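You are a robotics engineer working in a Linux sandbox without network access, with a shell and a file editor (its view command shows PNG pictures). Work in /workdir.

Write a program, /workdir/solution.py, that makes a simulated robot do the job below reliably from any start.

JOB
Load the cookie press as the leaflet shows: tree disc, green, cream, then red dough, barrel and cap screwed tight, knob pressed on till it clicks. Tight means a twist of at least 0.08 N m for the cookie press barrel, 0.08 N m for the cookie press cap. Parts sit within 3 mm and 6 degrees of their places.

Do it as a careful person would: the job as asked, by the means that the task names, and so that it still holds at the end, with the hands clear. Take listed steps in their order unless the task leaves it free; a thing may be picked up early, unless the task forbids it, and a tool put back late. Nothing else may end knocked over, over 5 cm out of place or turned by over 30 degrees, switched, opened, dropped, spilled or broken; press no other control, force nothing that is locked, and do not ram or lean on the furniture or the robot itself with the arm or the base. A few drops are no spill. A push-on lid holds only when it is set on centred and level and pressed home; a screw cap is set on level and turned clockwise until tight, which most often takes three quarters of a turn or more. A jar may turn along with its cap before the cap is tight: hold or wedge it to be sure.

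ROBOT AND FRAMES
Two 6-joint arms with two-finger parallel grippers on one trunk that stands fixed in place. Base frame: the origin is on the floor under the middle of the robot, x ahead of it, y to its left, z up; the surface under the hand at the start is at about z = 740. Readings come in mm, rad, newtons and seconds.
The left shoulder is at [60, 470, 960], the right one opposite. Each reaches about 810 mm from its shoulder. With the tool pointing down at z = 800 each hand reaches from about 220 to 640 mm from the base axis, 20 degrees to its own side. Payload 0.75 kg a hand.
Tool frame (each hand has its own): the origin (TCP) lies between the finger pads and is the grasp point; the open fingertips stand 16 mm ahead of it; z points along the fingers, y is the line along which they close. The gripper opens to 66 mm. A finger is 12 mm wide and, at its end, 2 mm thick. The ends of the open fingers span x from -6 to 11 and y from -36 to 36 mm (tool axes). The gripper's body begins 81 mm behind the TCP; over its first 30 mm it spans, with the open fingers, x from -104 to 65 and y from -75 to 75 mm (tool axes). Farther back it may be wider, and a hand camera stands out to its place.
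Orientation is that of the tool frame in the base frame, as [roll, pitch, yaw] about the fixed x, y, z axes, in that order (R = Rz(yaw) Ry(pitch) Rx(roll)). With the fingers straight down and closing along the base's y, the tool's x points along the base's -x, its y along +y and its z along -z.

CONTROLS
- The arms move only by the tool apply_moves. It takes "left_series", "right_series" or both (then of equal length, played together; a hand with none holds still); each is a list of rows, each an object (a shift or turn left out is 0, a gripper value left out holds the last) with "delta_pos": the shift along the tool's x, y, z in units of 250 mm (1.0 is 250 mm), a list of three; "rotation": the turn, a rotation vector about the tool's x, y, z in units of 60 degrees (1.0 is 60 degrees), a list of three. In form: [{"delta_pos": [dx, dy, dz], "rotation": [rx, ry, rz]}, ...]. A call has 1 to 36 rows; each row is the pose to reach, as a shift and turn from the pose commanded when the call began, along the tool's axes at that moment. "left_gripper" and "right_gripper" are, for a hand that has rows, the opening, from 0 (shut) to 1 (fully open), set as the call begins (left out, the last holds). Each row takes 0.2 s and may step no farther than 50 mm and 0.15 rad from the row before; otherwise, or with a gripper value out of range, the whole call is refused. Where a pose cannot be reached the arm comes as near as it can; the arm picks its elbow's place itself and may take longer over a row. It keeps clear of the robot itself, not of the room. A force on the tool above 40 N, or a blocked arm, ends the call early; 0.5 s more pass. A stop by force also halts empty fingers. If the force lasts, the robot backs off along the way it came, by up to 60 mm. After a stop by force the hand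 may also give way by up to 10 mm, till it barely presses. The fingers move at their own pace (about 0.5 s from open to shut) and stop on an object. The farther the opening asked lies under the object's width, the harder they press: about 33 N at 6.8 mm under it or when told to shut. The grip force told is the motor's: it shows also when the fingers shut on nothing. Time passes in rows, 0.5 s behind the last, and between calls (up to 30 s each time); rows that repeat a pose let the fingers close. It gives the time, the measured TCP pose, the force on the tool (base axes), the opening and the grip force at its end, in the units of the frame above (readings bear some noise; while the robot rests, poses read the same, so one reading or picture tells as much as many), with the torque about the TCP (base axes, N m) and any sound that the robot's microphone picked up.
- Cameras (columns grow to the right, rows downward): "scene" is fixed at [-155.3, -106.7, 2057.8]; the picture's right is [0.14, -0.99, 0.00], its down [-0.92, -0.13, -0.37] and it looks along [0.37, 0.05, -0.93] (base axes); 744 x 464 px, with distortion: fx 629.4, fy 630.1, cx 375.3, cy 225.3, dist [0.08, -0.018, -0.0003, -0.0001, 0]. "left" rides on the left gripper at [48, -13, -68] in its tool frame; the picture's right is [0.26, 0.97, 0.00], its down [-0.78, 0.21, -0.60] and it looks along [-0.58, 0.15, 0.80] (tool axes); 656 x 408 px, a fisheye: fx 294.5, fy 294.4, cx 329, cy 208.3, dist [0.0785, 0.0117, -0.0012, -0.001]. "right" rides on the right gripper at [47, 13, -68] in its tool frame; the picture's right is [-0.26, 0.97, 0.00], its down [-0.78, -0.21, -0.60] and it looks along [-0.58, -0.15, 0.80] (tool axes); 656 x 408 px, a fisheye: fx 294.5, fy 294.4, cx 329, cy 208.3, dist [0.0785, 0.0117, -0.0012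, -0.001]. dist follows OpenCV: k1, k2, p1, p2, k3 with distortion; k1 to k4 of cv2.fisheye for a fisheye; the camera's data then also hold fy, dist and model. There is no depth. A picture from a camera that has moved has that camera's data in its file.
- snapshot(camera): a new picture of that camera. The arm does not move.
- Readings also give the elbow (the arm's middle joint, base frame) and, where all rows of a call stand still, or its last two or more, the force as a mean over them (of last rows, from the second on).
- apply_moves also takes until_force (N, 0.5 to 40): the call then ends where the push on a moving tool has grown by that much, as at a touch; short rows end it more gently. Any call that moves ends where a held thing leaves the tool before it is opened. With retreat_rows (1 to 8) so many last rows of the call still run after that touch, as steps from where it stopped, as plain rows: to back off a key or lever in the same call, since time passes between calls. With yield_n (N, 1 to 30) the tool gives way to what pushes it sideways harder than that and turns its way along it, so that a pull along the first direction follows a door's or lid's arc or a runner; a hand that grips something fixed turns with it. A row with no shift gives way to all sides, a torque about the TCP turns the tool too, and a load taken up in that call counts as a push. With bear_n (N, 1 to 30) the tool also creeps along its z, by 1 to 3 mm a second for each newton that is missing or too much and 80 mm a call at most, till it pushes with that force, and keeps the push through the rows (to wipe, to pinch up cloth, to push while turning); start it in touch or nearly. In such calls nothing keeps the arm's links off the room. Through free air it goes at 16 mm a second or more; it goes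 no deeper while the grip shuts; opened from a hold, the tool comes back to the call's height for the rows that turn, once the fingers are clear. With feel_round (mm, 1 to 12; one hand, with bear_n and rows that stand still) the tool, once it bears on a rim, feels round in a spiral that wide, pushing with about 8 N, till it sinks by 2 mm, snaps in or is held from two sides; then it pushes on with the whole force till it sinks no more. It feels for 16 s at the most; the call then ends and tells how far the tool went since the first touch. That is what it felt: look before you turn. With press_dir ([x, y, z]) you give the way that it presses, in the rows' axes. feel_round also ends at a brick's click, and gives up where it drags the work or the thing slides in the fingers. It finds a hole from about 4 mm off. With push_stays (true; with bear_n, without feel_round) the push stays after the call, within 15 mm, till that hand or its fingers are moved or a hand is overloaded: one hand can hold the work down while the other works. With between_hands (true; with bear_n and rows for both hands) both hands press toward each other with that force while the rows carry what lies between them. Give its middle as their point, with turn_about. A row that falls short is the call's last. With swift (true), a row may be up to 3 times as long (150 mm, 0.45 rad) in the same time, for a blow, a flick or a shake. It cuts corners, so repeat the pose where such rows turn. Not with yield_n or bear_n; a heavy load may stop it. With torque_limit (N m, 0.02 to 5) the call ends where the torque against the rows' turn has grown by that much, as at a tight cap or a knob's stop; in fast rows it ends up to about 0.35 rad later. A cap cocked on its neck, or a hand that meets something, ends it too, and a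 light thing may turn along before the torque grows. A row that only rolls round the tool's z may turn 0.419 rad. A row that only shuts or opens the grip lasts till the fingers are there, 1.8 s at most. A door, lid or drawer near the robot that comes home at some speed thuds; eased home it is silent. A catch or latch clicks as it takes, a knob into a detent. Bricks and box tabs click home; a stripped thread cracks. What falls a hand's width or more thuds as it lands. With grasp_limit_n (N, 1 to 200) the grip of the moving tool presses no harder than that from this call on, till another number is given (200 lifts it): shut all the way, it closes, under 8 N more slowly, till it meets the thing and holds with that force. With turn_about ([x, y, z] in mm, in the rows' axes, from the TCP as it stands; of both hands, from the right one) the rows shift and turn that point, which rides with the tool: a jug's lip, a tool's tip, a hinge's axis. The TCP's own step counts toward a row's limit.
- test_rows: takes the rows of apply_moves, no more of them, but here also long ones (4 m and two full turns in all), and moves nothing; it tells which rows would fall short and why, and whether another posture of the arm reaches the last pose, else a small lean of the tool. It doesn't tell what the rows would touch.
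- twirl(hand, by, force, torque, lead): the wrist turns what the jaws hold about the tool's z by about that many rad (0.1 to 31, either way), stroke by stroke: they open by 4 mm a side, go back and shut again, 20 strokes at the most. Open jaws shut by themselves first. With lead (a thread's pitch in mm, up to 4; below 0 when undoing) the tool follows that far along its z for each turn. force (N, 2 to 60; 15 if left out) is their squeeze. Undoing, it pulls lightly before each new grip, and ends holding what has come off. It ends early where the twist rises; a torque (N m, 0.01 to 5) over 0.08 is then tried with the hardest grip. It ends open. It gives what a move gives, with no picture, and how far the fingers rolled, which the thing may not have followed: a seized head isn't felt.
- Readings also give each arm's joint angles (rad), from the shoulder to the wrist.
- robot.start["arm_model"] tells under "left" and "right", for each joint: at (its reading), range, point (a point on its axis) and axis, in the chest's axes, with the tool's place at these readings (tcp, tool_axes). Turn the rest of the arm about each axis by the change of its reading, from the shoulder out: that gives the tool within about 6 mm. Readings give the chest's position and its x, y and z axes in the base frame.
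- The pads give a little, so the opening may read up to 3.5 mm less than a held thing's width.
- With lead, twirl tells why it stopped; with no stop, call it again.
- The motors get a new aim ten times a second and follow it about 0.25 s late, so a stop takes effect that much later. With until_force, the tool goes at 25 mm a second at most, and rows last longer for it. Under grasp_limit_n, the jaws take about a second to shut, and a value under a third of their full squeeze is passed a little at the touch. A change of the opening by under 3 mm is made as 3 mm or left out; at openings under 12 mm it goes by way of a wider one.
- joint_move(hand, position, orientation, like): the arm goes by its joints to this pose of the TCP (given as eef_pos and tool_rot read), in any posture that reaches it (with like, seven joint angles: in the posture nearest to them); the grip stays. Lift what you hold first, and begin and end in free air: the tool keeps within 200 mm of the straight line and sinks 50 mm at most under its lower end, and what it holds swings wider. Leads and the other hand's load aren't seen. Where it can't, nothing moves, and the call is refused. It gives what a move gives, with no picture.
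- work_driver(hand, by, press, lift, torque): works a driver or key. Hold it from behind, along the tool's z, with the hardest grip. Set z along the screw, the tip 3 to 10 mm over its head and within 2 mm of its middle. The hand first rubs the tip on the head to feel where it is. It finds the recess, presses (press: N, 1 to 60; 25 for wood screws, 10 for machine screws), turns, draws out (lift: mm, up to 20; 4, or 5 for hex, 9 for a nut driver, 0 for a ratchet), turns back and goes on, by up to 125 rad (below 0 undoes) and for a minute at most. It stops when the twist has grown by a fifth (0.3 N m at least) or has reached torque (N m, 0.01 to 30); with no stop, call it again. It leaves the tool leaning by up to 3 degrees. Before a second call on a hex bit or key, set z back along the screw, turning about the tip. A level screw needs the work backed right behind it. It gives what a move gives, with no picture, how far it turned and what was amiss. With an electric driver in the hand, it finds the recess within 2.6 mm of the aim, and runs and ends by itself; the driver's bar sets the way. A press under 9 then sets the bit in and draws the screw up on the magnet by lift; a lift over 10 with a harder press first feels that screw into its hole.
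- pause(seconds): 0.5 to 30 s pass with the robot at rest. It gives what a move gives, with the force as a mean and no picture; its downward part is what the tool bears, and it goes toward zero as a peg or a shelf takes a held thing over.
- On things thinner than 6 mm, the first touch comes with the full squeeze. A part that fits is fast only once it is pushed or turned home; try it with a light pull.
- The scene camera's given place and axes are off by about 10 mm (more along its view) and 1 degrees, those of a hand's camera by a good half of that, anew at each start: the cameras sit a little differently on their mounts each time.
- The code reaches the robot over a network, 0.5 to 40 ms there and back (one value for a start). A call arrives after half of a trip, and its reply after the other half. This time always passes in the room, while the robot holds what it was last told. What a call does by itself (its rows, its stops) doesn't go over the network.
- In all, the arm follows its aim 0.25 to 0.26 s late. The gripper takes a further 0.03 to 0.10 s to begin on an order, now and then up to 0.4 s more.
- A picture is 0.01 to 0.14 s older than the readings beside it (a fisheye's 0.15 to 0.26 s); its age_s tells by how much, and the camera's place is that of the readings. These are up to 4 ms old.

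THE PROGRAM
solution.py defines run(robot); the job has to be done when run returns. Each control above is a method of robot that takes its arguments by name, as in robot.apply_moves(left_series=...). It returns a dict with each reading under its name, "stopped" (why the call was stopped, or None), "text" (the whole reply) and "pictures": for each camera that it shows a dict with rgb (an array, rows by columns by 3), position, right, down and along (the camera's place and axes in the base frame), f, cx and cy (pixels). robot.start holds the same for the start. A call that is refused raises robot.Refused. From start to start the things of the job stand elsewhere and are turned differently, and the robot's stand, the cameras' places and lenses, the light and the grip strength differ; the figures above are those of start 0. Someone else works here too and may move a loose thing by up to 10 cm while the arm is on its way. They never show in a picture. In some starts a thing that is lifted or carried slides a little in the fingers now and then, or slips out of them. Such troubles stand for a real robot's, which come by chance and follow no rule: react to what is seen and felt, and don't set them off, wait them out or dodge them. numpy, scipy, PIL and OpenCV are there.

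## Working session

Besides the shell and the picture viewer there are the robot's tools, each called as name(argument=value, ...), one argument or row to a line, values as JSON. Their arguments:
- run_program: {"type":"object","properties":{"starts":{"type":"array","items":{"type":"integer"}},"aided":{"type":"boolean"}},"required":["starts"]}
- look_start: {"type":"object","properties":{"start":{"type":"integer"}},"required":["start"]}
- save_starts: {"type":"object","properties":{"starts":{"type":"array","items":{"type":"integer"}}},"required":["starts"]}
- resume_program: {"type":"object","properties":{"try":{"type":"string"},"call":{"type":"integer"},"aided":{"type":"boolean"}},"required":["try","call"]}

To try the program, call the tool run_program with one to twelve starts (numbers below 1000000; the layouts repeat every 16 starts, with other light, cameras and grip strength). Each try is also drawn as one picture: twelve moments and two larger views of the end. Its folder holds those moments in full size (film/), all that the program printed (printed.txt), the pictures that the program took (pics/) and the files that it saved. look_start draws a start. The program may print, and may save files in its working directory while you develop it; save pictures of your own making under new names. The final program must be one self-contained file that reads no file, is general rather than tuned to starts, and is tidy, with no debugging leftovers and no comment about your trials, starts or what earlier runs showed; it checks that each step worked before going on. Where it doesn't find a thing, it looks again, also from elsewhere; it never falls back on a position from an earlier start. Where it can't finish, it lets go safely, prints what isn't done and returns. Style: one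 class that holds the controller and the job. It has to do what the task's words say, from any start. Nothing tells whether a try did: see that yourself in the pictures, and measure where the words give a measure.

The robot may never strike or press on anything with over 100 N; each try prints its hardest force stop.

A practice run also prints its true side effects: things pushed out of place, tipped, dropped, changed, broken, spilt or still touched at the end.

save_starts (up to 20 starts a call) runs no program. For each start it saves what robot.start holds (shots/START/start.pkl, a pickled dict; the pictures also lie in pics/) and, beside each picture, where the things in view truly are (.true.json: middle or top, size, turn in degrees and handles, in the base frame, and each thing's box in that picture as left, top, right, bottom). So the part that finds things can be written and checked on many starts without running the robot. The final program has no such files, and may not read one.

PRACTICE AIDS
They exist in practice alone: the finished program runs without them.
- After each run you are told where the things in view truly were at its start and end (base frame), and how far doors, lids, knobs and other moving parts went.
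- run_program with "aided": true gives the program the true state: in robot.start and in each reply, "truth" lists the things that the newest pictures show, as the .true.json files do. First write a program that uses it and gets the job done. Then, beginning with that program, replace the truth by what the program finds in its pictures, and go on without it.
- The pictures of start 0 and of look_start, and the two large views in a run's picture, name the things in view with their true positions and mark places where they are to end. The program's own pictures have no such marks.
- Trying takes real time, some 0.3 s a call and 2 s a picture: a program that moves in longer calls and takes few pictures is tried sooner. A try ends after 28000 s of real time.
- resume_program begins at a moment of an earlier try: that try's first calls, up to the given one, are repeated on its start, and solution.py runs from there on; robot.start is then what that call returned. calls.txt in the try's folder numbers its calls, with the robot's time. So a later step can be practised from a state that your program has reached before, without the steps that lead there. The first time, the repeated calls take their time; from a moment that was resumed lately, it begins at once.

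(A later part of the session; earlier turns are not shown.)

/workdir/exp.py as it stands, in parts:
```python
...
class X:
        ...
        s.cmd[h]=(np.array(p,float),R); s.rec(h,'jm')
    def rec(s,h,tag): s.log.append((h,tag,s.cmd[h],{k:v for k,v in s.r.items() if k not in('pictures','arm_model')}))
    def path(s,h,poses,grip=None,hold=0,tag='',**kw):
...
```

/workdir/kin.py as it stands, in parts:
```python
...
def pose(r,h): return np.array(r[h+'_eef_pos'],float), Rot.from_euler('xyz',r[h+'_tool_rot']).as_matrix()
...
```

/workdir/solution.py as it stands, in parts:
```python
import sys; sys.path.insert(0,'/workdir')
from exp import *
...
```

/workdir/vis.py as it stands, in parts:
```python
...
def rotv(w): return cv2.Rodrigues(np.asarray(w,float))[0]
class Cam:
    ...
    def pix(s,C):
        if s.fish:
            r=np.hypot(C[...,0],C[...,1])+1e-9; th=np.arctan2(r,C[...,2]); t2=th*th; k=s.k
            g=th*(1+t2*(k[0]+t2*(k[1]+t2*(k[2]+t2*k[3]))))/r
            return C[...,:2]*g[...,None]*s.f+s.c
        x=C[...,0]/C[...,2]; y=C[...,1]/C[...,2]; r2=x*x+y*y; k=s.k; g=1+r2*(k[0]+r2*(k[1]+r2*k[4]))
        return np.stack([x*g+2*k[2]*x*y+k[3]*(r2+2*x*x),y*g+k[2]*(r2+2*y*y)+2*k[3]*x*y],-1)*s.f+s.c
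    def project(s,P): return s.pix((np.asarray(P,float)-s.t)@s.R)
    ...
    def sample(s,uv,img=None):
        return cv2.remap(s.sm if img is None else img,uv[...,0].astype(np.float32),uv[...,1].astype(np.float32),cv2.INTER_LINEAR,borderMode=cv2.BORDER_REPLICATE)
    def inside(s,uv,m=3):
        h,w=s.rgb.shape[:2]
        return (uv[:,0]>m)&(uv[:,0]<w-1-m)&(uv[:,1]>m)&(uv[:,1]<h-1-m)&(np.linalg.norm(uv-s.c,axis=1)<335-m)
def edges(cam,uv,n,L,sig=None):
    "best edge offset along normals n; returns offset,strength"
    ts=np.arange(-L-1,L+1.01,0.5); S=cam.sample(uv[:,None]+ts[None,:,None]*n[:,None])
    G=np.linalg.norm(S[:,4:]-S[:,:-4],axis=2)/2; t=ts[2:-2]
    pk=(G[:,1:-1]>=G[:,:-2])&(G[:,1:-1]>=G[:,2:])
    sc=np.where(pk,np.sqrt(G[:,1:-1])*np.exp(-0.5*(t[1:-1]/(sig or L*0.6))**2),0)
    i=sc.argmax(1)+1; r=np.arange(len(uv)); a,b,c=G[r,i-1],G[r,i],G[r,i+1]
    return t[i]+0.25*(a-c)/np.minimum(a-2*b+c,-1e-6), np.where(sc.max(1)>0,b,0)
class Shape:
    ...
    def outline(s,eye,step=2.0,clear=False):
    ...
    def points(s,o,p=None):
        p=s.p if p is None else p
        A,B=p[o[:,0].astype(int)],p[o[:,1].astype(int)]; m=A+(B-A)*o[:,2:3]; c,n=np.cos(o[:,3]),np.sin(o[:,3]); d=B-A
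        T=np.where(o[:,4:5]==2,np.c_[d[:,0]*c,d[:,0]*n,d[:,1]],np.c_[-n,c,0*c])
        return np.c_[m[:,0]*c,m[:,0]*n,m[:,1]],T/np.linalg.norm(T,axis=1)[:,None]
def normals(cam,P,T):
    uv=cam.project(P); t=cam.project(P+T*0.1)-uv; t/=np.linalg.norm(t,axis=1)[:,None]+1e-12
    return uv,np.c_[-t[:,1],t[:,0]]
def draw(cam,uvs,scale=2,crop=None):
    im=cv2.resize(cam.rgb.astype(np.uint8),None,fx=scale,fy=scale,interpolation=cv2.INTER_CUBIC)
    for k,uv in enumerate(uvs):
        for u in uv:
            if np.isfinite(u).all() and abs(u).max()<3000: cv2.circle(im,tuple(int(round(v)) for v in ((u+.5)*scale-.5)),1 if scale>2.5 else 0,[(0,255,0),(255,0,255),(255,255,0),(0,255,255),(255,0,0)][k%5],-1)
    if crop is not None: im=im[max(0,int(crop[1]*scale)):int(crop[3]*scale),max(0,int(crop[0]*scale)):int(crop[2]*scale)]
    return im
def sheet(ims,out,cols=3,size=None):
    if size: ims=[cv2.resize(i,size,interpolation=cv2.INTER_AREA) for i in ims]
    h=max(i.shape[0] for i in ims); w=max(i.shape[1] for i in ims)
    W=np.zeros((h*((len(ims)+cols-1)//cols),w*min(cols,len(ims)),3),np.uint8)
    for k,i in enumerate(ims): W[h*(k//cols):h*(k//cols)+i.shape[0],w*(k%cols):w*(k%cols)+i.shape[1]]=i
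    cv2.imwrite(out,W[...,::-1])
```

View /tmp/a.png

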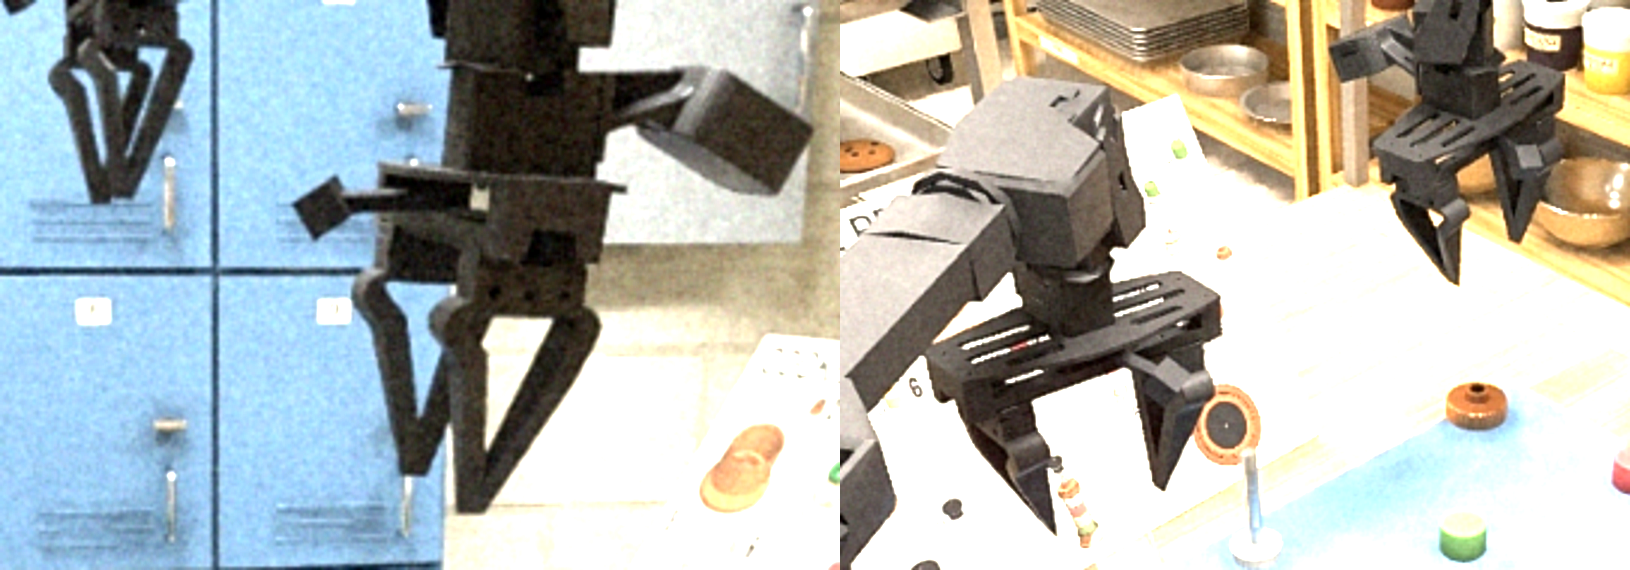

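```bash
cd /workdir; cat > /tmp/f2.py <<'E'
import sys; sys.path.insert(0,'/workdir')
import pickle,glob; from kin import *; from vis import *
from scipy.optimize import least_squares
from scipy.sparse import lil_matrix
np.set_printoptions(precision=2,suppress=True,linewidth=200)
D=pickle.load(open('runs/005_start16/data.pkl','rb'))
def tcam(pic,r,h):
    c=Cam(pic); p,R=pose(r,h); c.R=R.T@c.R; c.t=R.T@(c.t-p); return c
views=[];keys=[]
for s in D['shots']:
    if s['tag']=='finger' and s['r'][s['cam']+'_width']>5:
        views.append((tcam(s['pic'],s['r'],s['cam']),s['r'][s['cam']+'_width'],(16,s['cam'])))
for st in [0,1,2,3,4,5,6,7,8,9,10,11,12,13,14,15,18,29,30,31,47]:
    d=pickle.load(open(f'shots/{st}/start.pkl','rb'))
    for h in SIDE: views.append((tcam(d['pictures'][h],d,h),d[h+'_width'],(st,h)))
keys=sorted(set(v[2] for v in views))
# geometry: A top outer tip, K knee, A2 tip top inner, B tip bottom, C bottom inner far
g0=np.array([10.2,1.5,9.8, 23,19,-44, 10.2,0,9.8, -0.7,0,11.5, -10,3,-45])
def segs(g): A,K,A2,B,C=g.reshape(5,3); return [(A,K,np.linspace(.05,.8,16)),(A2,B,np.linspace(.2,.8,5)),(B,C,np.linspace(.05,.9,16))]
def pts(g,w):
    P=[];T=[]
    for sg in (-1,1):
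        for a,b,t in segs(g):
            p=a+(b-a)*t[:,None]; p=p+[0,w/2,0]; P.append(p*[1,sg,1]); T.append(np.tile((b-a)*[1,sg,1],(len(t),1))/np.linalg.norm(b-a)*(sg))
    return np.vstack(P),np.vstack(T)
def proj(c,x,P): return c.pix((P-c.t-x[:3])@(rotv(x[3:]*1e-2)@c.R))
X={k:np.zeros(6) for k in keys}; g=g0.copy()
# coarse
for c,w,k in views:
    if w<60: continue
    P,T=pts(g,w); best=None
    gr=c.sm.max(2)
    for dz in np.arange(-6,14,2.):
      for dx in np.arange(-8,8.1,1.):
        for dy in np.arange(-8,8.1,1.):
            x=np.array([dx,dy,-dz+5,0,0,0]); uv=proj(c,x,P); t=proj(c,x,P+T*.1)-uv; t/=np.linalg.norm(t,axis=1)[:,None]; n=np.c_[-t[:,1],t[:,0]]
            a=c.sample((uv+n*3)[None],gr)[0]; b=c.sample((uv-n*3)[None],gr)[0]
            sc=np.clip(np.log((b+15)/(a+15)),-1,1).sum()
            if best is None or sc>best[0]: best=(sc,x)
    X[k]=best[1]
    if k[0]==16: print(k,best)
for it,L in enumerate([5,4,3,2,2]):
    M=[]
    for c,w,k in views:
        P,T=pts(g,w); uv=proj(c,X[k],P); t=proj(c,X[k],P+T*.1)-uv; t/=np.linalg.norm(t,axis=1)[:,None]; n=np.c_[-t[:,1],t[:,0]]
        o,st=edges(c,uv,n,L); ok=c.inside(uv)&(st>8); M.append((uv+n*o[:,None],n,ok))
    def res(v):
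        g=v[:15]; r=[]
        for (c,w,k),(m,n,ok) in zip(views,M):
            i=keys.index(k); r.append((((proj(c,v[15+6*i:21+6*i],pts(g,w)[0])-m)*n).sum(1)*ok)/0.4)
        r.append((v[15:].reshape(-1,6)/[3,3,4,.6,.6,.6]).ravel()*0.5); r.append((g-g0)/10); r.append([(g[2]-g[8])/.1,(g[0]-g[6])/.1,(g[5]+40)/.1,(g[14]+40)/.1])
        return np.concatenate(r)
    v=np.r_[g,np.concatenate([X[k] for k in keys])]
    for _ in range(3):
        r=res(v); J=np.zeros((len(r),len(v)))
        for j in range(15): e=np.zeros(len(v)); e[j]=1e-4; J[:,j]=(res(v+e)-r)/1e-4
        n0=len(M[0][2]); own=np.r_[np.repeat([keys.index(k) for _,_,k in views],n0),np.repeat(np.arange(len(keys)),6)]
        for j in range(6):
            e=np.zeros(len(v)); e[15+j::6]=1e-4; d=(res(v+e)-r)/1e-4; J[np.arange(len(own)),15+6*own+j]=d[:len(own)]
        W=1/(1+(r/1.5)**2); W[len(views)*n0:]=1
        v=v-np.linalg.solve(J.T@(J*W[:,None]),J.T@(W*r))
    g=v[:15]; X={k:v[15+6*i:21+6*i] for i,k in enumerate(keys)}
    print(it,np.median(np.abs(r[:len(views)*n0])),g)
A=np.array([X[k] for k in keys]); print(A.mean(0),A.std(0)); print(A[[k[0]==16 for k in keys]])
for h in SIDE:
    B=np.array([v[0].t+X[v[2]][:3] for v in views if v[2][1]==h]); G=np.array([v[0].t for v in views if v[2][1]==h]);print(h,B.mean(0),B.std(0),G.mean(0),G.std(0),np.corrcoef(B[:,1],G[:,1])[0,1])
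sheet([draw(c,[proj(c,X[k],pts(g,w)[0])],2,(100,90,560,408)) for c,w,k in [views[i] for i in (0,3,5,12,15,20)]],'/tmp/a.png',3,size=(690,477))
pickle.dump((g,X),open('fing.pkl','wb'))
E
python3 /tmp/f2.py
```

```text
(16, 'left') (np.float32(23.585257), array([-2.,  1.,  7.,  0.,  0.,  0.]))
(16, 'right') (np.float32(23.991161), array([-6., -2., 11.,  0.,  0.,  0.]))
0 0.0 [ 11.49   4.45   2.65  19.06  25.77 -39.99  11.49  -0.58   2.67   1.77  -0.31   8.94  -8.01   2.55 -40.  ]
1 0.13152715980989937 [ 11.82   3.53   2.12  20.53  20.91 -40.    11.84  -0.12   2.15   3.36  -0.18   2.79 -11.63   3.87 -39.99]
2 0.2032941945452426 [ 11.89   2.49   4.88  21.14  21.08 -40.    11.89   0.15   4.87   3.02  -0.09   4.79 -12.97   4.22 -40.  ]
3 0.1757674976142111 [ 11.93   2.04   4.84  21.25  20.45 -40.    11.93   0.28   4.84   3.1   -0.13   4.39 -12.74   4.15 -40.  ]
4 0.17583219307084574 [ 11.98   1.72   5.13  21.28  20.48 -40.    11.98   0.33   5.13   3.13  -0.15   4.5  -12.84   4.19 -40.  ]
[-0.02  0.05  0.42 -0.17  0.01 -0.06] [3.91 3.77 5.9  0.83 0.5  1.66]
[[ 3.1   0.38 -7.78 -0.85  0.1   0.4 ]
 [-0.29 -2.09 -6.92 -0.84  0.41 -0.56]]
left [ 48.92 -11.68 -67.7 ] [4.46 3.63 6.49] [ 47.61 -12.52 -67.98] [1.23 1.01 0.57] -0.01742934702116958
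right [ 46.69  11.44 -69.37] [3.3  2.97 5.16] [ 47.7   12.4  -68.07] [0.52 0.62 0.19] -0.11129427839711956
```

View /tmp/a.png

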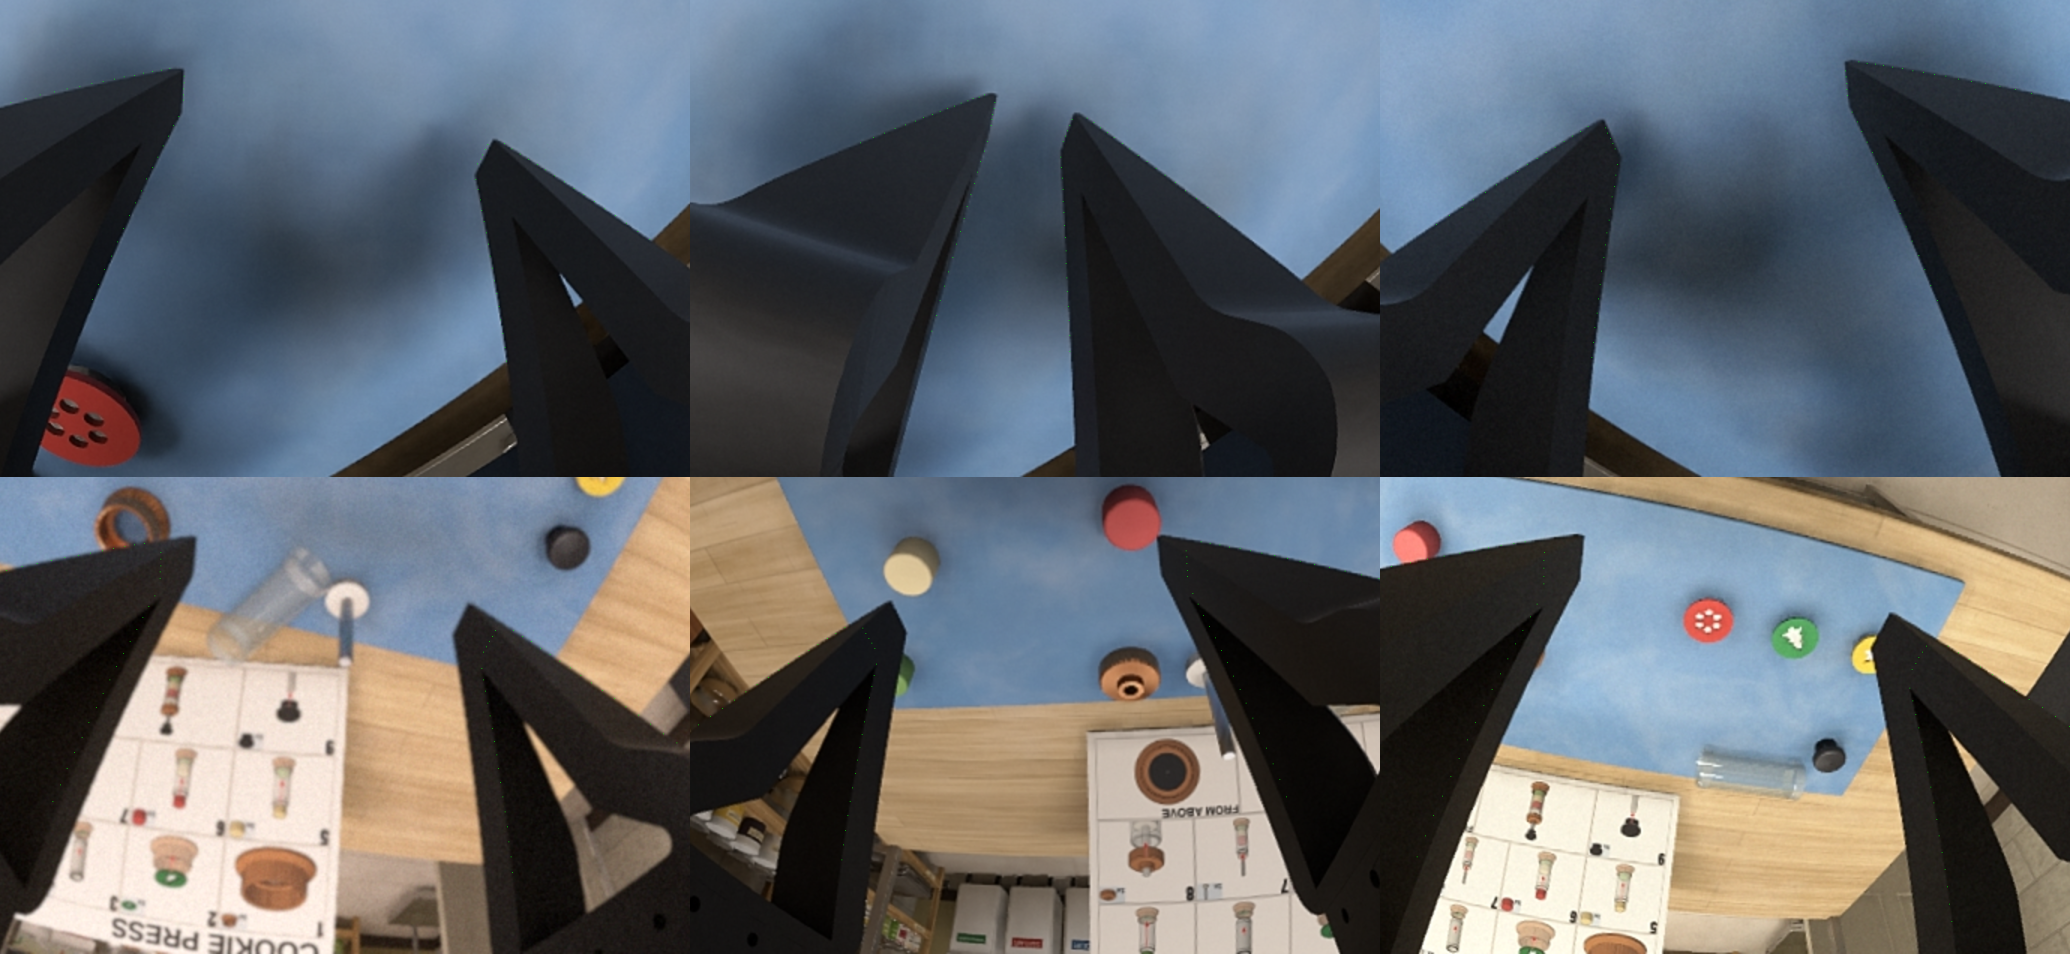

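```bash
cd /workdir; python3 - <<'E'
s=open('/tmp/f2.py').read()
s=s.replace("(A,K,np.linspace(.05,.8,16))","(K,A,np.linspace(.2,.95,16))")
s=s.replace("g0=np.array([10.2,1.5,9.8, 23,19,-44, 10.2,0,9.8, -0.7,0,11.5, -10,3,-45])","g0=np.array([11,1.72,14,20.3,20.5,-31,11,.3,14,2.1,0,13.5,-13.8,4.2,-31])")
s=s.replace("(g[5]+40)/.1,(g[14]+40)/.1","(g[5]+31)/.1,(g[14]+31)/.1")
s=s.replace("np.arange(-6,14,2.)","np.arange(-5,16,2.)").replace("np.arange(-8,8.1,1.)","np.arange(-9,9.1,1.)")
s=s.replace("sc=np.clip(np.log((b+15)/(a+15)),-1,1).sum()","sc=abs(np.clip(np.log((b+15)/(a+15)),-1,1).sum())")
s=s.replace("[5,4,3,2,2]","[5,4,3,3,2,2,2]")
s=s.replace("print(A.mean(0),A.std(0));","print(A.mean(0),A.std(0)); print([int(m[2].sum()) for m in M]); print(np.abs(r[:len(views)*n0]).reshape(len(views),-1).mean(1));")
open('/tmp/f2.py','w').write(s)
E
python3 /tmp/f2.py
```

```text
(16, 'left') (np.float32(61.83341), array([2., 0., 2., 0., 0., 0.]))
(16, 'right') (np.float32(63.13796), array([-1., -1.,  2.,  0.,  0.,  0.]))
0 0.2568041457032063 [  8.92   1.92  16.25  18.64  21.61 -30.99   8.93   0.11  16.25  -0.77  -0.04  16.   -17.71   4.63 -31.01]
1 0.22472119461413104 [  8.88   2.06  15.65  18.51  21.41 -31.     8.88   0.1   15.65  -0.75  -0.05  15.42 -17.56   4.6  -31.  ]
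2 0.22311602150206664 [  8.88   2.05  15.51  18.49  21.32 -31.     8.88   0.09  15.51  -0.75  -0.06  15.28 -17.45   4.55 -31.  ]
3 0.2190960520031154 [  8.89   2.06  15.54  18.5   21.36 -31.     8.89   0.09  15.54  -0.73  -0.07  15.3  -17.49   4.57 -31.  ]
4 0.2177492426646041 [  8.9    2.02  15.49  18.5   21.3  -31.     8.9    0.08  15.49  -0.73  -0.07  15.24 -17.45   4.55 -31.  ]
5 0.21325106957871723 [  8.89   2.04  15.55  18.51  21.35 -31.     8.89   0.08  15.55  -0.73  -0.07  15.31 -17.48   4.56 -31.  ]
6 0.2183196367849668 [  8.9    2.03  15.49  18.51  21.29 -31.     8.9    0.08  15.49  -0.74  -0.07  15.25 -17.45   4.55 -31.  ]
[ 0.1  -0.52 -0.1  -0.29  0.01 -0.36] [4.32 3.78 5.5  0.68 0.47 0.91]
[71, 74, 74, 73, 74, 74, 74, 69, 72, 73, 73, 67, 73, 74, 73, 74, 70, 73, 62, 74, 72, 71, 74, 73, 72, 74, 74, 74, 72, 74, 72, 74, 67, 68, 38, 74, 74, 74, 73, 74, 74, 74, 74, 74, 74, 74, 73, 74, 73, 74]
[1.34 1.13 0.71 0.42 0.53 0.81 1.59 1.41 0.23 0.36 0.25 0.53 0.3  0.26 0.24 0.23 0.25 0.22 0.3  0.23 0.33 0.35 0.23 0.25 0.28 0.34 0.29 0.25 0.3  0.26 0.27 0.27 0.47 0.28 0.28 0.28 0.26 0.26 0.3
 0.24 0.3  0.22 0.3  0.31 0.26 0.22 0.26 0.26 0.28 0.29]
[[-0.28  0.29  3.55 -0.93  0.13  0.37]
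 [-3.42 -1.65  3.35 -0.23  0.67 -0.35]]
left [ 48.12 -13.92 -66.52] [3.36 3.76 5.48] [ 47.61 -12.52 -67.98] [1.23 1.01 0.57] -0.05081849195937198
right [ 46.93  12.74 -68.88] [4.34 2.96 4.74] [ 47.7   12.4  -68.07] [0.52 0.62 0.19] 0.2271427233954141
```

```bash
cd /workdir; cat >> /tmp/f2.py <<'E'
np.set_printoptions(precision=1)
Rr=r[:len(views)*n0].reshape(len(views),-1)*0.4
for i in (0,1,3,4,7,8,11,12,13): print(i,Rr[i][::2])
E
python3 /tmp/f2.py | tail -18
```

```text
6 0.2183196367849668 [  8.9    2.03  15.49  18.51  21.29 -31.     8.9    0.08  15.49  -0.74  -0.07  15.25 -17.45   4.55 -31.  ]
[ 0.1  -0.52 -0.1  -0.29  0.01 -0.36] [4.32 3.78 5.5  0.68 0.47 0.91]
[71, 74, 74, 73, 74, 74, 74, 69, 72, 73, 73, 67, 73, 74, 73, 74, 70, 73, 62, 74, 72, 71, 74, 73, 72, 74, 74, 74, 72, 74, 72, 74, 67, 68, 38, 74, 74, 74, 73, 74, 74, 74, 74, 74, 74, 74, 73, 74, 73, 74]
[1.34 1.13 0.71 0.42 0.53 0.81 1.59 1.41 0.23 0.36 0.25 0.53 0.3  0.26 0.24 0.23 0.25 0.22 0.3  0.23 0.33 0.35 0.23 0.25 0.28 0.34 0.29 0.25 0.3  0.26 0.27 0.27 0.47 0.28 0.28 0.28 0.26 0.26 0.3
 0.24 0.3  0.22 0.3  0.31 0.26 0.22 0.26 0.26 0.28 0.29]
[[-0.28  0.29  3.55 -0.93  0.13  0.37]
 [-3.42 -1.65  3.35 -0.23  0.67 -0.35]]
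left [ 48.12 -13.92 -66.52] [3.36 3.76 5.48] [ 47.61 -12.52 -67.98] [1.23 1.01 0.57] -0.05081849195937198
right [ 46.93  12.74 -68.88] [4.34 2.96 4.74] [ 47.7   12.4  -68.07] [0.52 0.62 0.19] 0.2271427233954141
0 [ 0.   0.   1.5  1.4  1.2  0.8  0.9  0.6  0.   0.1 -0.1 -0.4 -0.4 -0.8 -1.  -1.  -1.1 -1.1 -1.1  0.3  0.6  0.2  0.2  0.   0.1  0.3  0.1  0.8  0.8  0.2  0.3  0.4  0.4  0.4  0.5  0.2  0.1]
1 [ 0.1  0.1  0.  -0.2 -0.3 -0.1 -0.2 -0.4  0.6  0.7  0.6  0.6  0.7  0.7  0.8  0.6  0.6  0.6  0.8  0.7  0.5  0.5  0.4  0.4  0.2  0.3  0.2 -0.3 -0.2 -0.4 -0.5 -0.2 -0.5 -0.8 -0.5 -0.7 -0.9]
3 [-0.2 -0.  -0.1 -0.1 -0.1 -0.1  0.  -0.1  0.2  0.4  0.1  0.5 -0.2  0.7  0.6  0.1  0.3  0.1 -0.1  0.1  0.1  0.1 -0.   0.1  0.1  0.   0.2 -0.3 -0.3  0.   0.1 -0.3 -0.1  0.2  0.2  0.5  0.8]
4 [-0.5 -0.3 -0.3 -0.5 -0.5 -0.5 -0.5 -0.4  0.1  0.   0.3  0.3  0.   0.4  0.3  0.2  0.   0.3  0.3  0.2 -0.1 -0.1 -0.1 -0.1 -0.1 -0.2 -0.5 -0.1 -0.3 -0.1 -0.1 -0.1 -0.1 -0.1 -0.1 -0.3  0. ]
7 [ 0.8  0.8  0.8  0.8  0.6  0.7  0.8  0.5  0.6  0.6  0.8  0.   0.   0.9  0.1  0.3  0.5  0.5  0.7  0.2  0.8  0.6  0.9  0.5  0.9  0.7  0.7 -0.8 -0.8 -0.6 -0.6 -0.5 -0.6 -0.6 -0.5 -0.4 -0.7]
8 [-0.   0.   0.  -0.1  0.  -0.3  0.1  0.  -0.1 -0.1  0.2  0.1 -0.  -0.1  0.1 -0.   0.  -0.1 -0.4 -0.   0.1 -0.   0.   0.   0.2 -0.   0.1  0.1 -0.1 -0.  -0.1  0.   0.  -0.   0.1 -0.   0. ]
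11 [ 0.3  0.2  0.2  0.1  0.   0.1 -0.1 -0.1 -0.9 -1.1 -1.3  0.3  0.2  0.   0.   0.2 -0.3  0.3  0.2 -0.1 -0.1 -0.  -0.   0.3  0.1  0.2  0.4 -0.  -0.   0.  -0.2  0.1  0.1 -0.   0.1  0.  -0. ]
12 [-0.   0.2  0.2 -0.2  0.1 -1.1  0.3  0.3 -0.  -0.1 -0.1  0.3  0.1  0.1  0.1  0.   0.3  0.   0.   0.   0.   0.2  0.3 -0.  -0.   0.1  0.  -0.1 -0.1 -0.   0.1  0.  -0.1  0.2  0.1  0.   0.1]
13 [-0.2 -0.1  0.1  0.1  0.1 -0.   0.  -0.   0.  -0.1 -0.1 -0.1  0.1  0.2  0.1 -0.  -0.3 -0.1  0.4  0.3 -0.2 -0.   0.3  0.1 -0.1  0.1 -0.  -0.   0.1 -0.1  0.1  0.  -0.2  0.1 -0.1  0.  -0. ]
```

```bash
cd /workdir; cat > shapes.py <<'E'
from vis import *
def arc(r,z,rad,a0,a1,n=3): return [(r+rad*np.cos(a),z+rad*np.sin(a)) for a in np.radians(np.linspace(a0,a1,n))]
SH=dict(
 foot=Shape([(18,0),(34,0),(34,3),(26.5,10),(26.5,28),(25,28),(23.5,26),(23.5,10),(18,10)],crease=[2,4,7,8]),
 cap=Shape([(23.5,0),(27.5,0),(27.5,18),(11,18),(11,26),(6.5,26),(6.5,15),(23.5,15)],crease=[2,3,4,5]),
 dough=Shape([(0,0),(16.7,0),(18.2,1.5),(18.2,26.5),(16.7,28),(0,28)]),
 disc=Shape([(0,0),(23,0),(23,3),(0,3)]),
 knob=Shape([(0,0),(13,0),(13,15),(17,15),(20,18),(20,25),(18.5,28),(15,29),(0,29)]),
 plunger=Shape([(0,0),(19.2,0),(19.2,10),(6,10),(6,98),(4.5,100),(0,100)],crease=[2,3,5]),
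 barrel=Shape([(20,0),(22.6,0),(22.6,125),(20,125)],crease=[1,2]))
def kind(n):
    for k in SH:
        if k in n: return k
FING=np.array([[8.9,2.03,15.5],[18.5,21.3,-31],[8.9,0.05,15.5],[-0.74,0,15.3],[-17.45,4.55,-31]])
def finger_mask(c,Rt,pt,w,grow=4):
    "c posed in the same frame as the tool (Rt,pt)"
    m=np.zeros(c.rgb.shape[:2],np.uint8)
    for sg in (-1,1):
        for hull in ([[8.9,2,15.5],[8.9,0,15.5],[-.8,0,15.5],[-.8,2,15.5],[20,23,-36],[20,4,-36],[-19,4.5,-36],[-19,23,-36]],[[20,23,-36],[20,4,-36],[-19,4.5,-36],[-19,23,-36],[27,26,-44],[27,5,-44],[27,26,-56],[27,5,-56],[-27,6,-60],[-27,28,-60]]):
            H=np.array(hull,float); i,j=np.triu_indices(len(H),1); H=np.concatenate([H[i]+(H[j]-H[i])*t for t in np.linspace(0,1,6)])
            P=(H+[0,w/2,0])*[1,sg,1]; uv=c.project(P@Rt.T+pt)
            cv2.fillConvexPoly(m,cv2.convexHull(np.clip(uv,-2000,2000).astype(np.int32)),1)
    return cv2.dilate(m,np.ones((2*grow+1,)*2,np.uint8))>0
E
cat > /tmp/o.py <<'E'
import sys; sys.path.insert(0,'/workdir')
import pickle,json; from kin import *; from shapes import *
np.set_printoptions(precision=2,suppress=True,linewidth=200)
D=pickle.load(open('runs/005_start16/data.pkl','rb')); g,X=pickle.load(open('fing.pkl','rb'))
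D2=pickle.load(open('runs/004_start16/data.pkl','rb'))
TH=[t for t in json.load(open('shots/0/pics/000_scene.true.json'))['things'] if kind(t['name']) and 'barrel' not in t['name']]
OB=[(kind(t['name']),np.array(t['centre'][:2]+[t['foot_top_z'][0]])) for t in TH]
V=[]
for s in D['shots']+D2['shots'][:7]:
    if s['tag']=='finger': continue
    h=s['cam']; c=Cam(s['pic']); p,R=pose(s['r'],h); x=X[(16,h)]
    Rc=rotv(x[3:]*1e-2)@R.T@c.R; tc=R.T@(c.t-p)+x[:3]; c.R=R@Rc; c.t=p+R@tc
    m=finger_mask(c,R,p,66)
    R0,t0=c.R.copy(),c.t.copy()
    def gather():
        out=[]
        for k,(n,pos) in enumerate(OB):
            if (c.R.T@(pos-c.t))[2]<20: continue
            o=SH[n].outline(c.t-pos,step=3); P,T=SH[n].points(o); uv,nn=normals(c,P+pos,T); ok=c.inside(uv)
            ok[ok]=~m[uv[ok,1].astype(int),uv[ok,0].astype(int)]
            out.append((k,o[ok],P[ok]+pos,T[ok]))
        return out
    G=gather(); P=np.vstack([a[2] for a in G]); T=np.vstack([a[3] for a in G])
    if len(P)<40: continue
    gx=cv2.Sobel(cv2.GaussianBlur(c.rgb,(0,0),1.5),cv2.CV_32F,1,0); gy=cv2.Sobel(cv2.GaussianBlur(c.rgb,(0,0),1.5),cv2.CV_32F,0,1); gx[m]=0; gy[m]=0
    uv,nn=normals(c,P,T); C=(P-c.t)@c.R
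    def score(w):
        u=c.pix(C@rotv(w[:3])+w[3:]*100)[None]; return np.sqrt(np.linalg.norm(c.sample(u,gx)[0]*nn[:,:1]+c.sample(u,gy)[0]*nn[:,1:],axis=1)).mean()
    best=max(((score(np.array([a,b,d,0,0,0])),a,b,d) for a in np.arange(-.12,.12,.008) for b in np.arange(-.12,.12,.008) for d in np.arange(-.09,.091,.015)))
    c.R=c.R@rotv(best[1:])
    for L in (6,5,4,3,2,2):
        G=gather(); P=np.vstack([a[2] for a in G]); T=np.vstack([a[3] for a in G]); uv,nn=normals(c,P,T); o,st=edges(c,uv,nn,L); mm=uv+nn*o[:,None]
        for _ in range(3):
            C=(P-c.t)@c.R; f=lambda w:((c.pix((C-w[3:])@rotv(w[:3]))-mm)*nn).sum(1)
            r=f(np.zeros(6)); J=np.array([(f(np.eye(6)[j]*1e-5)-r)/1e-5 for j in range(6)]).T; W=(st>4)/(1+(r/(L*.25))**2)
            H=J.T@(J*W[:,None])+np.diag([100,100,100,.01,.01,.01]); d=-np.linalg.solve(H,J.T@(W*r)); c.t=c.t+c.R@d[3:]; c.R=c.R@rotv(d[:3])
    Rt=c.R@Rc.T; pt=c.t-Rt@tc
    V.append(dict(h=h,q=q6(s['r'],h),p=p,R=R,pt=pt,Rt=Rt,c=c,m=m,med=np.median(abs(r)),n=sum(len(a[1])>15 for a in G),Rc=Rc,tc=tc,F=s['r'][h+'_wrist_force']))
    print(h,V[-1]['n'],'%.2f'%V[-1]['med'],'q',q6(s['r'],h),'dp',pt-p,'dR',np.degrees(Rot.from_matrix(Rt@R.T).as_rotvec()))
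pickle.dump((V,OB),open('views.pkl','wb'))
E
python3 /tmp/o.py
```

```text
left 8 0.41 q [ 0.43 -0.05  2.13 -0.06  0.91 -2.53] dp [-0.09 -3.12 -0.41] dR [-1.74 -0.81  2.89]
left 4 0.29 q [ 0.76 -0.08  2.18 -0.04  0.98  0.71] dp [-4.4  -2.56 -0.73] dR [-2.   -1.99  3.25]
left 4 0.38 q [ 0.69  0.18  1.58 -0.01  1.3   1.44] dp [-6.74 -6.58 -0.1 ] dR [-0.8  -2.31  2.92]
left 7 0.36 q [ 0.81  0.02  1.93 -0.03  0.85 -1.65] dp [ 1.24 -5.07  2.21] dR [-2.34  0.54  2.54]
left 4 0.26 q [ 1.03 -0.22  2.13 -0.22  0.92 -2.94] dp [-7.06 -5.48 -0.27] dR [-2.47 -0.27  2.73]
left 4 0.24 q [ 1.06 -0.44  2.36 -0.47  0.93 -2.6 ] dp [-8.58 -5.99 -1.38] dR [-2.68 -0.2   2.13]
left 9 0.39 q [ 0.74  0.11  1.81 -0.2   0.89 -2.68] dp [-0.1  -5.34 -0.37] dR [-2.34  0.28  2.34]
left 5 0.45 q [ 0.75  0.45  1.36 -0.05  1.1  -2.3 ] dp [-1.6  -4.36 -0.28] dR [-2.12 -0.29  2.67]
left 7 0.34 q [ 0.5  -0.09  1.98 -0.01  1.23 -1.84] dp [ 0.06 -3.27 -0.8 ] dR [-1.7  -1.04  2.91]
left 8 0.33 q [ 0.94  0.06  2.   -0.07  1.   -0.62] dp [-1.27 -3.76 -0.52] dR [-2.4  -0.26  2.91]
left 3 0.30 q [ 1.2   0.1   2.   -0.34  0.8  -2.9 ] dp [-16.52  -4.68  -0.96] dR [-3.   -3.24  2.74]
left 6 0.42 q [ 0.48 -0.14  2.11  0.02  0.81 -2.37] dp [-1.54 -3.58  2.61] dR [-1.94 -0.9   2.8 ]
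left 5 0.38 q [ 0.79  0.17  1.92 -0.09  0.94 -2.51] dp [-4.74 -4.73 -0.2 ] dR [-1.73 -1.37  2.89]
left 5 0.31 q [ 0.93  0.17  1.87 -0.01  1.04 -1.23] dp [-0.53 -4.52 -1.66] dR [-2.18 -0.08  2.93]
left 4 0.35 q [ 0.84  0.42  1.57 -0.02  1.11  1.14] dp [ 1.31 -2.39 -1.93] dR [-2.12  0.27  3.16]
left 7 0.38 q [ 0.6   0.43  1.32 -0.02  1.34 -1.93] dp [-1.2  -3.88 -0.37] dR [-1.86 -0.98  2.81]
left 7 0.39 q [ 0.89 -0.13  1.98 -0.15  1.13 -1.49] dp [-1.75 -5.48 -0.35] dR [-2.51 -0.15  2.51]
left 5 0.44 q [ 0.84 -0.13  2.02 -0.06  1.05  1.43] dp [-4.3  -4.37  0.  ] dR [-1.83 -0.97  2.93]
left 5 0.35 q [ 0.27 -0.56  2.45  0.02  0.9  -2.25] dp [ 0.33 -1.97  2.63] dR [-1.95 -1.17  2.69]
left 5 0.60 q [0.76 0.26 1.74 0.05 0.89 2.79] dp [ 3.22 -5.25 -3.61] dR [-1.38  1.47  3.04]
left 6 0.44 q [ 1.16  0.18  1.76 -0.2   1.09  0.58] dp [-2.58 -4.95 -0.41] dR [-2.44  0.18  2.69]
left 10 0.40 q [ 0.27 -0.21  2.18  0.11  1.06 -1.29] dp [ 1.33 -0.5   1.36] dR [-1.52 -1.19  3.22]
left 4 0.31 q [ 1.17  0.09  1.89 -0.41  0.91 -2.71] dp [ 2.47 -2.12  3.77] dR [-3.72  2.99  2.59]
left 6 0.38 q [ 0.92  0.46  1.44 -0.04  1.18 -0.75] dp [-0.61 -4.06 -1.61] dR [-2.4  -0.26  2.86]
left 5 0.36 q [ 1.02  0.93  0.31 -0.    1.86  2.78] dp [-3.76 -5.29 -2.63] dR [-1.39 -0.47  2.69]
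left 5 0.39 q [ 1.03  0.31  1.5  -0.16  1.23  1.64] dp [-2.9  -4.81 -1.47] dR [-1.96 -0.45  2.72]
left 7 0.35 q [ 0.91  0.32  1.45 -0.01  1.37 -0.57] dp [-0.06 -4.27 -2.13] dR [-2.23 -0.4   2.87]
left 8 0.38 q [ 0.74  0.11  1.75 -0.02  1.04 -2.88] dp [-1.38 -4.9   0.85] dR [-1.82 -0.16  2.73]
right 6 0.33 q [ 0.54  0.47  1.48  0.01  1.18 -2.9 ] dp [ 1.95  0.24 -1.08] dR [-3.42 -1.71  0.22]
right 6 0.37 q [ 0.56 -0.38  2.34 -0.02  1.17 -0.28] dp [ 5.41 -3.72 -0.16] dR [-3.02 -1.8   0.29]
right 5 0.45 q [ 1.06  0.26  1.53 -0.    1.29  1.61] dp [ 5.78  0.6  -1.39] dR [-1.91 -2.79 -0.34]
right 5 0.45 q [ 0.74  0.46  1.38  0.    1.18 -1.92] dp [ 7.45 -1.4  -3.75] dR [-1.68 -0.03 -0.15]
right 6 0.44 q [ 0.71 -0.04  2.34 -0.07  0.41 -1.69] dp [ 4.72  2.07 -2.18] dR [-0.41  1.33  1.68]
right 5 0.59 q [ 0.63  0.16  1.93 -0.1   0.79 -1.72] dp [ 0.5 -0.3 -2.3] dR [-1.12 -2.09  0.81]
right 5 0.27 q [ 0.75  0.47  1.19 -0.02  1.46  2.8 ] dp [ 1.99  0.86 -1.25] dR [-3.2  -2.64 -0.63]
right 6 0.34 q [ 0.22  0.06  2.02  0.19  0.87 -2.81] dp [-0.1   0.11 -2.49] dR [-3.17 -0.09  0.82]
right 4 0.33 q [ 0.65  0.17  1.81  0.04  0.96 -2.04] dp [ 1.25  1.85 -2.23] dR [-2.85 -1.69  0.38]
right 6 0.42 q [0.94 0.11 2.15 0.25 0.44 0.78] dp [-1.08  2.82 -2.64] dR [-1.26 -0.89  1.52]
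right 7 0.37 q [ 1.14  0.05  2.05 -0.6   0.75 -2.29] dp [3.64 4.19 5.55] dR [ 0.36 -1.75  1.  ]
right 9 0.44 q [ 0.87 -0.29  2.48 -0.28  0.72 -0.33] dp [4.68 2.2  1.33] dR [-1.44 -2.07  1.12]
right 4 0.33 q [ 0.63 -0.07  2.02  0.01  1.18  2.06] dp [ 2.06  0.52 -2.51] dR [-4.03 -2.61  0.43]
right 8 0.69 q [ 0.72  0.04  2.17  0.06  0.64 -1.38] dp [6.3  1.62 0.83] dR [-1.78  0.76  1.54]
right 7 0.35 q [ 0.87 -0.08  2.2  -0.2   0.85 -0.61] dp [4.77 2.36 0.11] dR [-1.65 -2.03  0.81]
right 7 0.61 q [ 1.08  0.3   1.53 -0.04  1.25  0.88] dp [ 5.69 -1.19  2.23] dR [-0.97 -2.47 -0.19]
right 3 0.33 q [0.8  0.33 1.72 0.05 0.98 1.92] dp [ 1.53  1.21 -3.92] dR [-2.93 -2.22  0.65]
right 6 0.39 q [ 0.7   0.34  1.58  0.05  1.03 -1.41] dp [ 1.17  1.4  -4.02] dR [-2.42 -1.76  0.16]
right 4 0.42 q [ 0.99  0.75  0.98 -0.17  1.27  2.22] dp [ 2.08  2.07 -0.91] dR [-1.94 -2.93 -0.58]
right 6 0.34 q [0.71 0.23 1.71 0.09 0.79 2.72] dp [-0.25  2.93 -2.12] dR [-2.42 -1.57  0.31]
right 5 0.32 q [0.27 0.21 1.8  0.19 1.01 2.84] dp [-0.37 -0.75 -1.78] dR [-3.48 -0.57  0.51]
right 9 0.39 q [ 0.67  0.38  1.36 -0.06  1.26 -2.65] dp [ 2.31  1.83 -0.21] dR [-3.07 -2.07 -0.5 ]
right 10 0.52 q [ 0.23 -0.24  2.4   0.24  0.78 -1.39] dp [-0.01 -1.45 -2.52] dR [-2.78 -0.14  1.1 ]
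right 5 0.50 q [ 0.98  0.29  1.68 -0.14  0.96  0.76] dp [4.12 2.39 0.53] dR [-1.52 -2.19  0.32]
right 8 0.39 q [ 0.64 -0.18  2.27  0.09  0.72 -1.31] dp [ 1.81  0.55 -3.14] dR [-2.11 -1.2   0.91]
right 4 0.36 q [ 0.2  -0.26  2.31  0.4   0.88  0.24] dp [-2.55 -1.61 -3.13] dR [-3.2  -0.15  0.67]
right 8 0.36 q [ 0.38  0.01  1.83  0.02  1.26 -1.95] dp [ 2.82 -2.29 -0.45] dR [-3.6  -1.01 -0.14]
right 6 0.36 q [ 0.7   0.23  1.91  0.17  0.66 -1.67] dp [-0.64  3.47 -3.76] dR [-2.12 -1.05  0.99]
left 5 0.74 q [ 0.81  0.55  2.01  0.09 -0.31  3.06] dp [-1.52 -2.25  2.17] dR [-2.72  0.34  2.45]
left 3 0.40 q [ 0.5   0.22  2.64  0.3  -0.52  3.02] dp [-0.36 -0.04  3.11] dR [-1.82 -1.3   2.87]
left 4 0.26 q [ 0.82  0.01  2.69  0.08 -0.15  3.07] dp [-2.81 -3.31  3.87] dR [-1.7  -0.21  1.59]
left 3 0.36 q [0.37 0.38 2.06 1.34 0.34 1.39] dp [ 0.63  5.87 -1.27] dR [0.92 2.13 3.93]
right 4 1.00 q [ 0.35  0.24  2.56  0.26 -0.45  3.02] dp [-2.84 10.43 -0.41] dR [ 5.26 -0.92  3.69]
right 4 0.91 q [ 0.54  0.35  2.33  0.11 -0.53  3.06] dp [-8.02  1.75  0.83] dR [0.95 1.94 2.58]
right 4 0.90 q [0.79 0.36 2.35 2.92 0.36 0.13] dp [-7.36  3.02 -2.51] dR [3.16 0.29 4.61]
```

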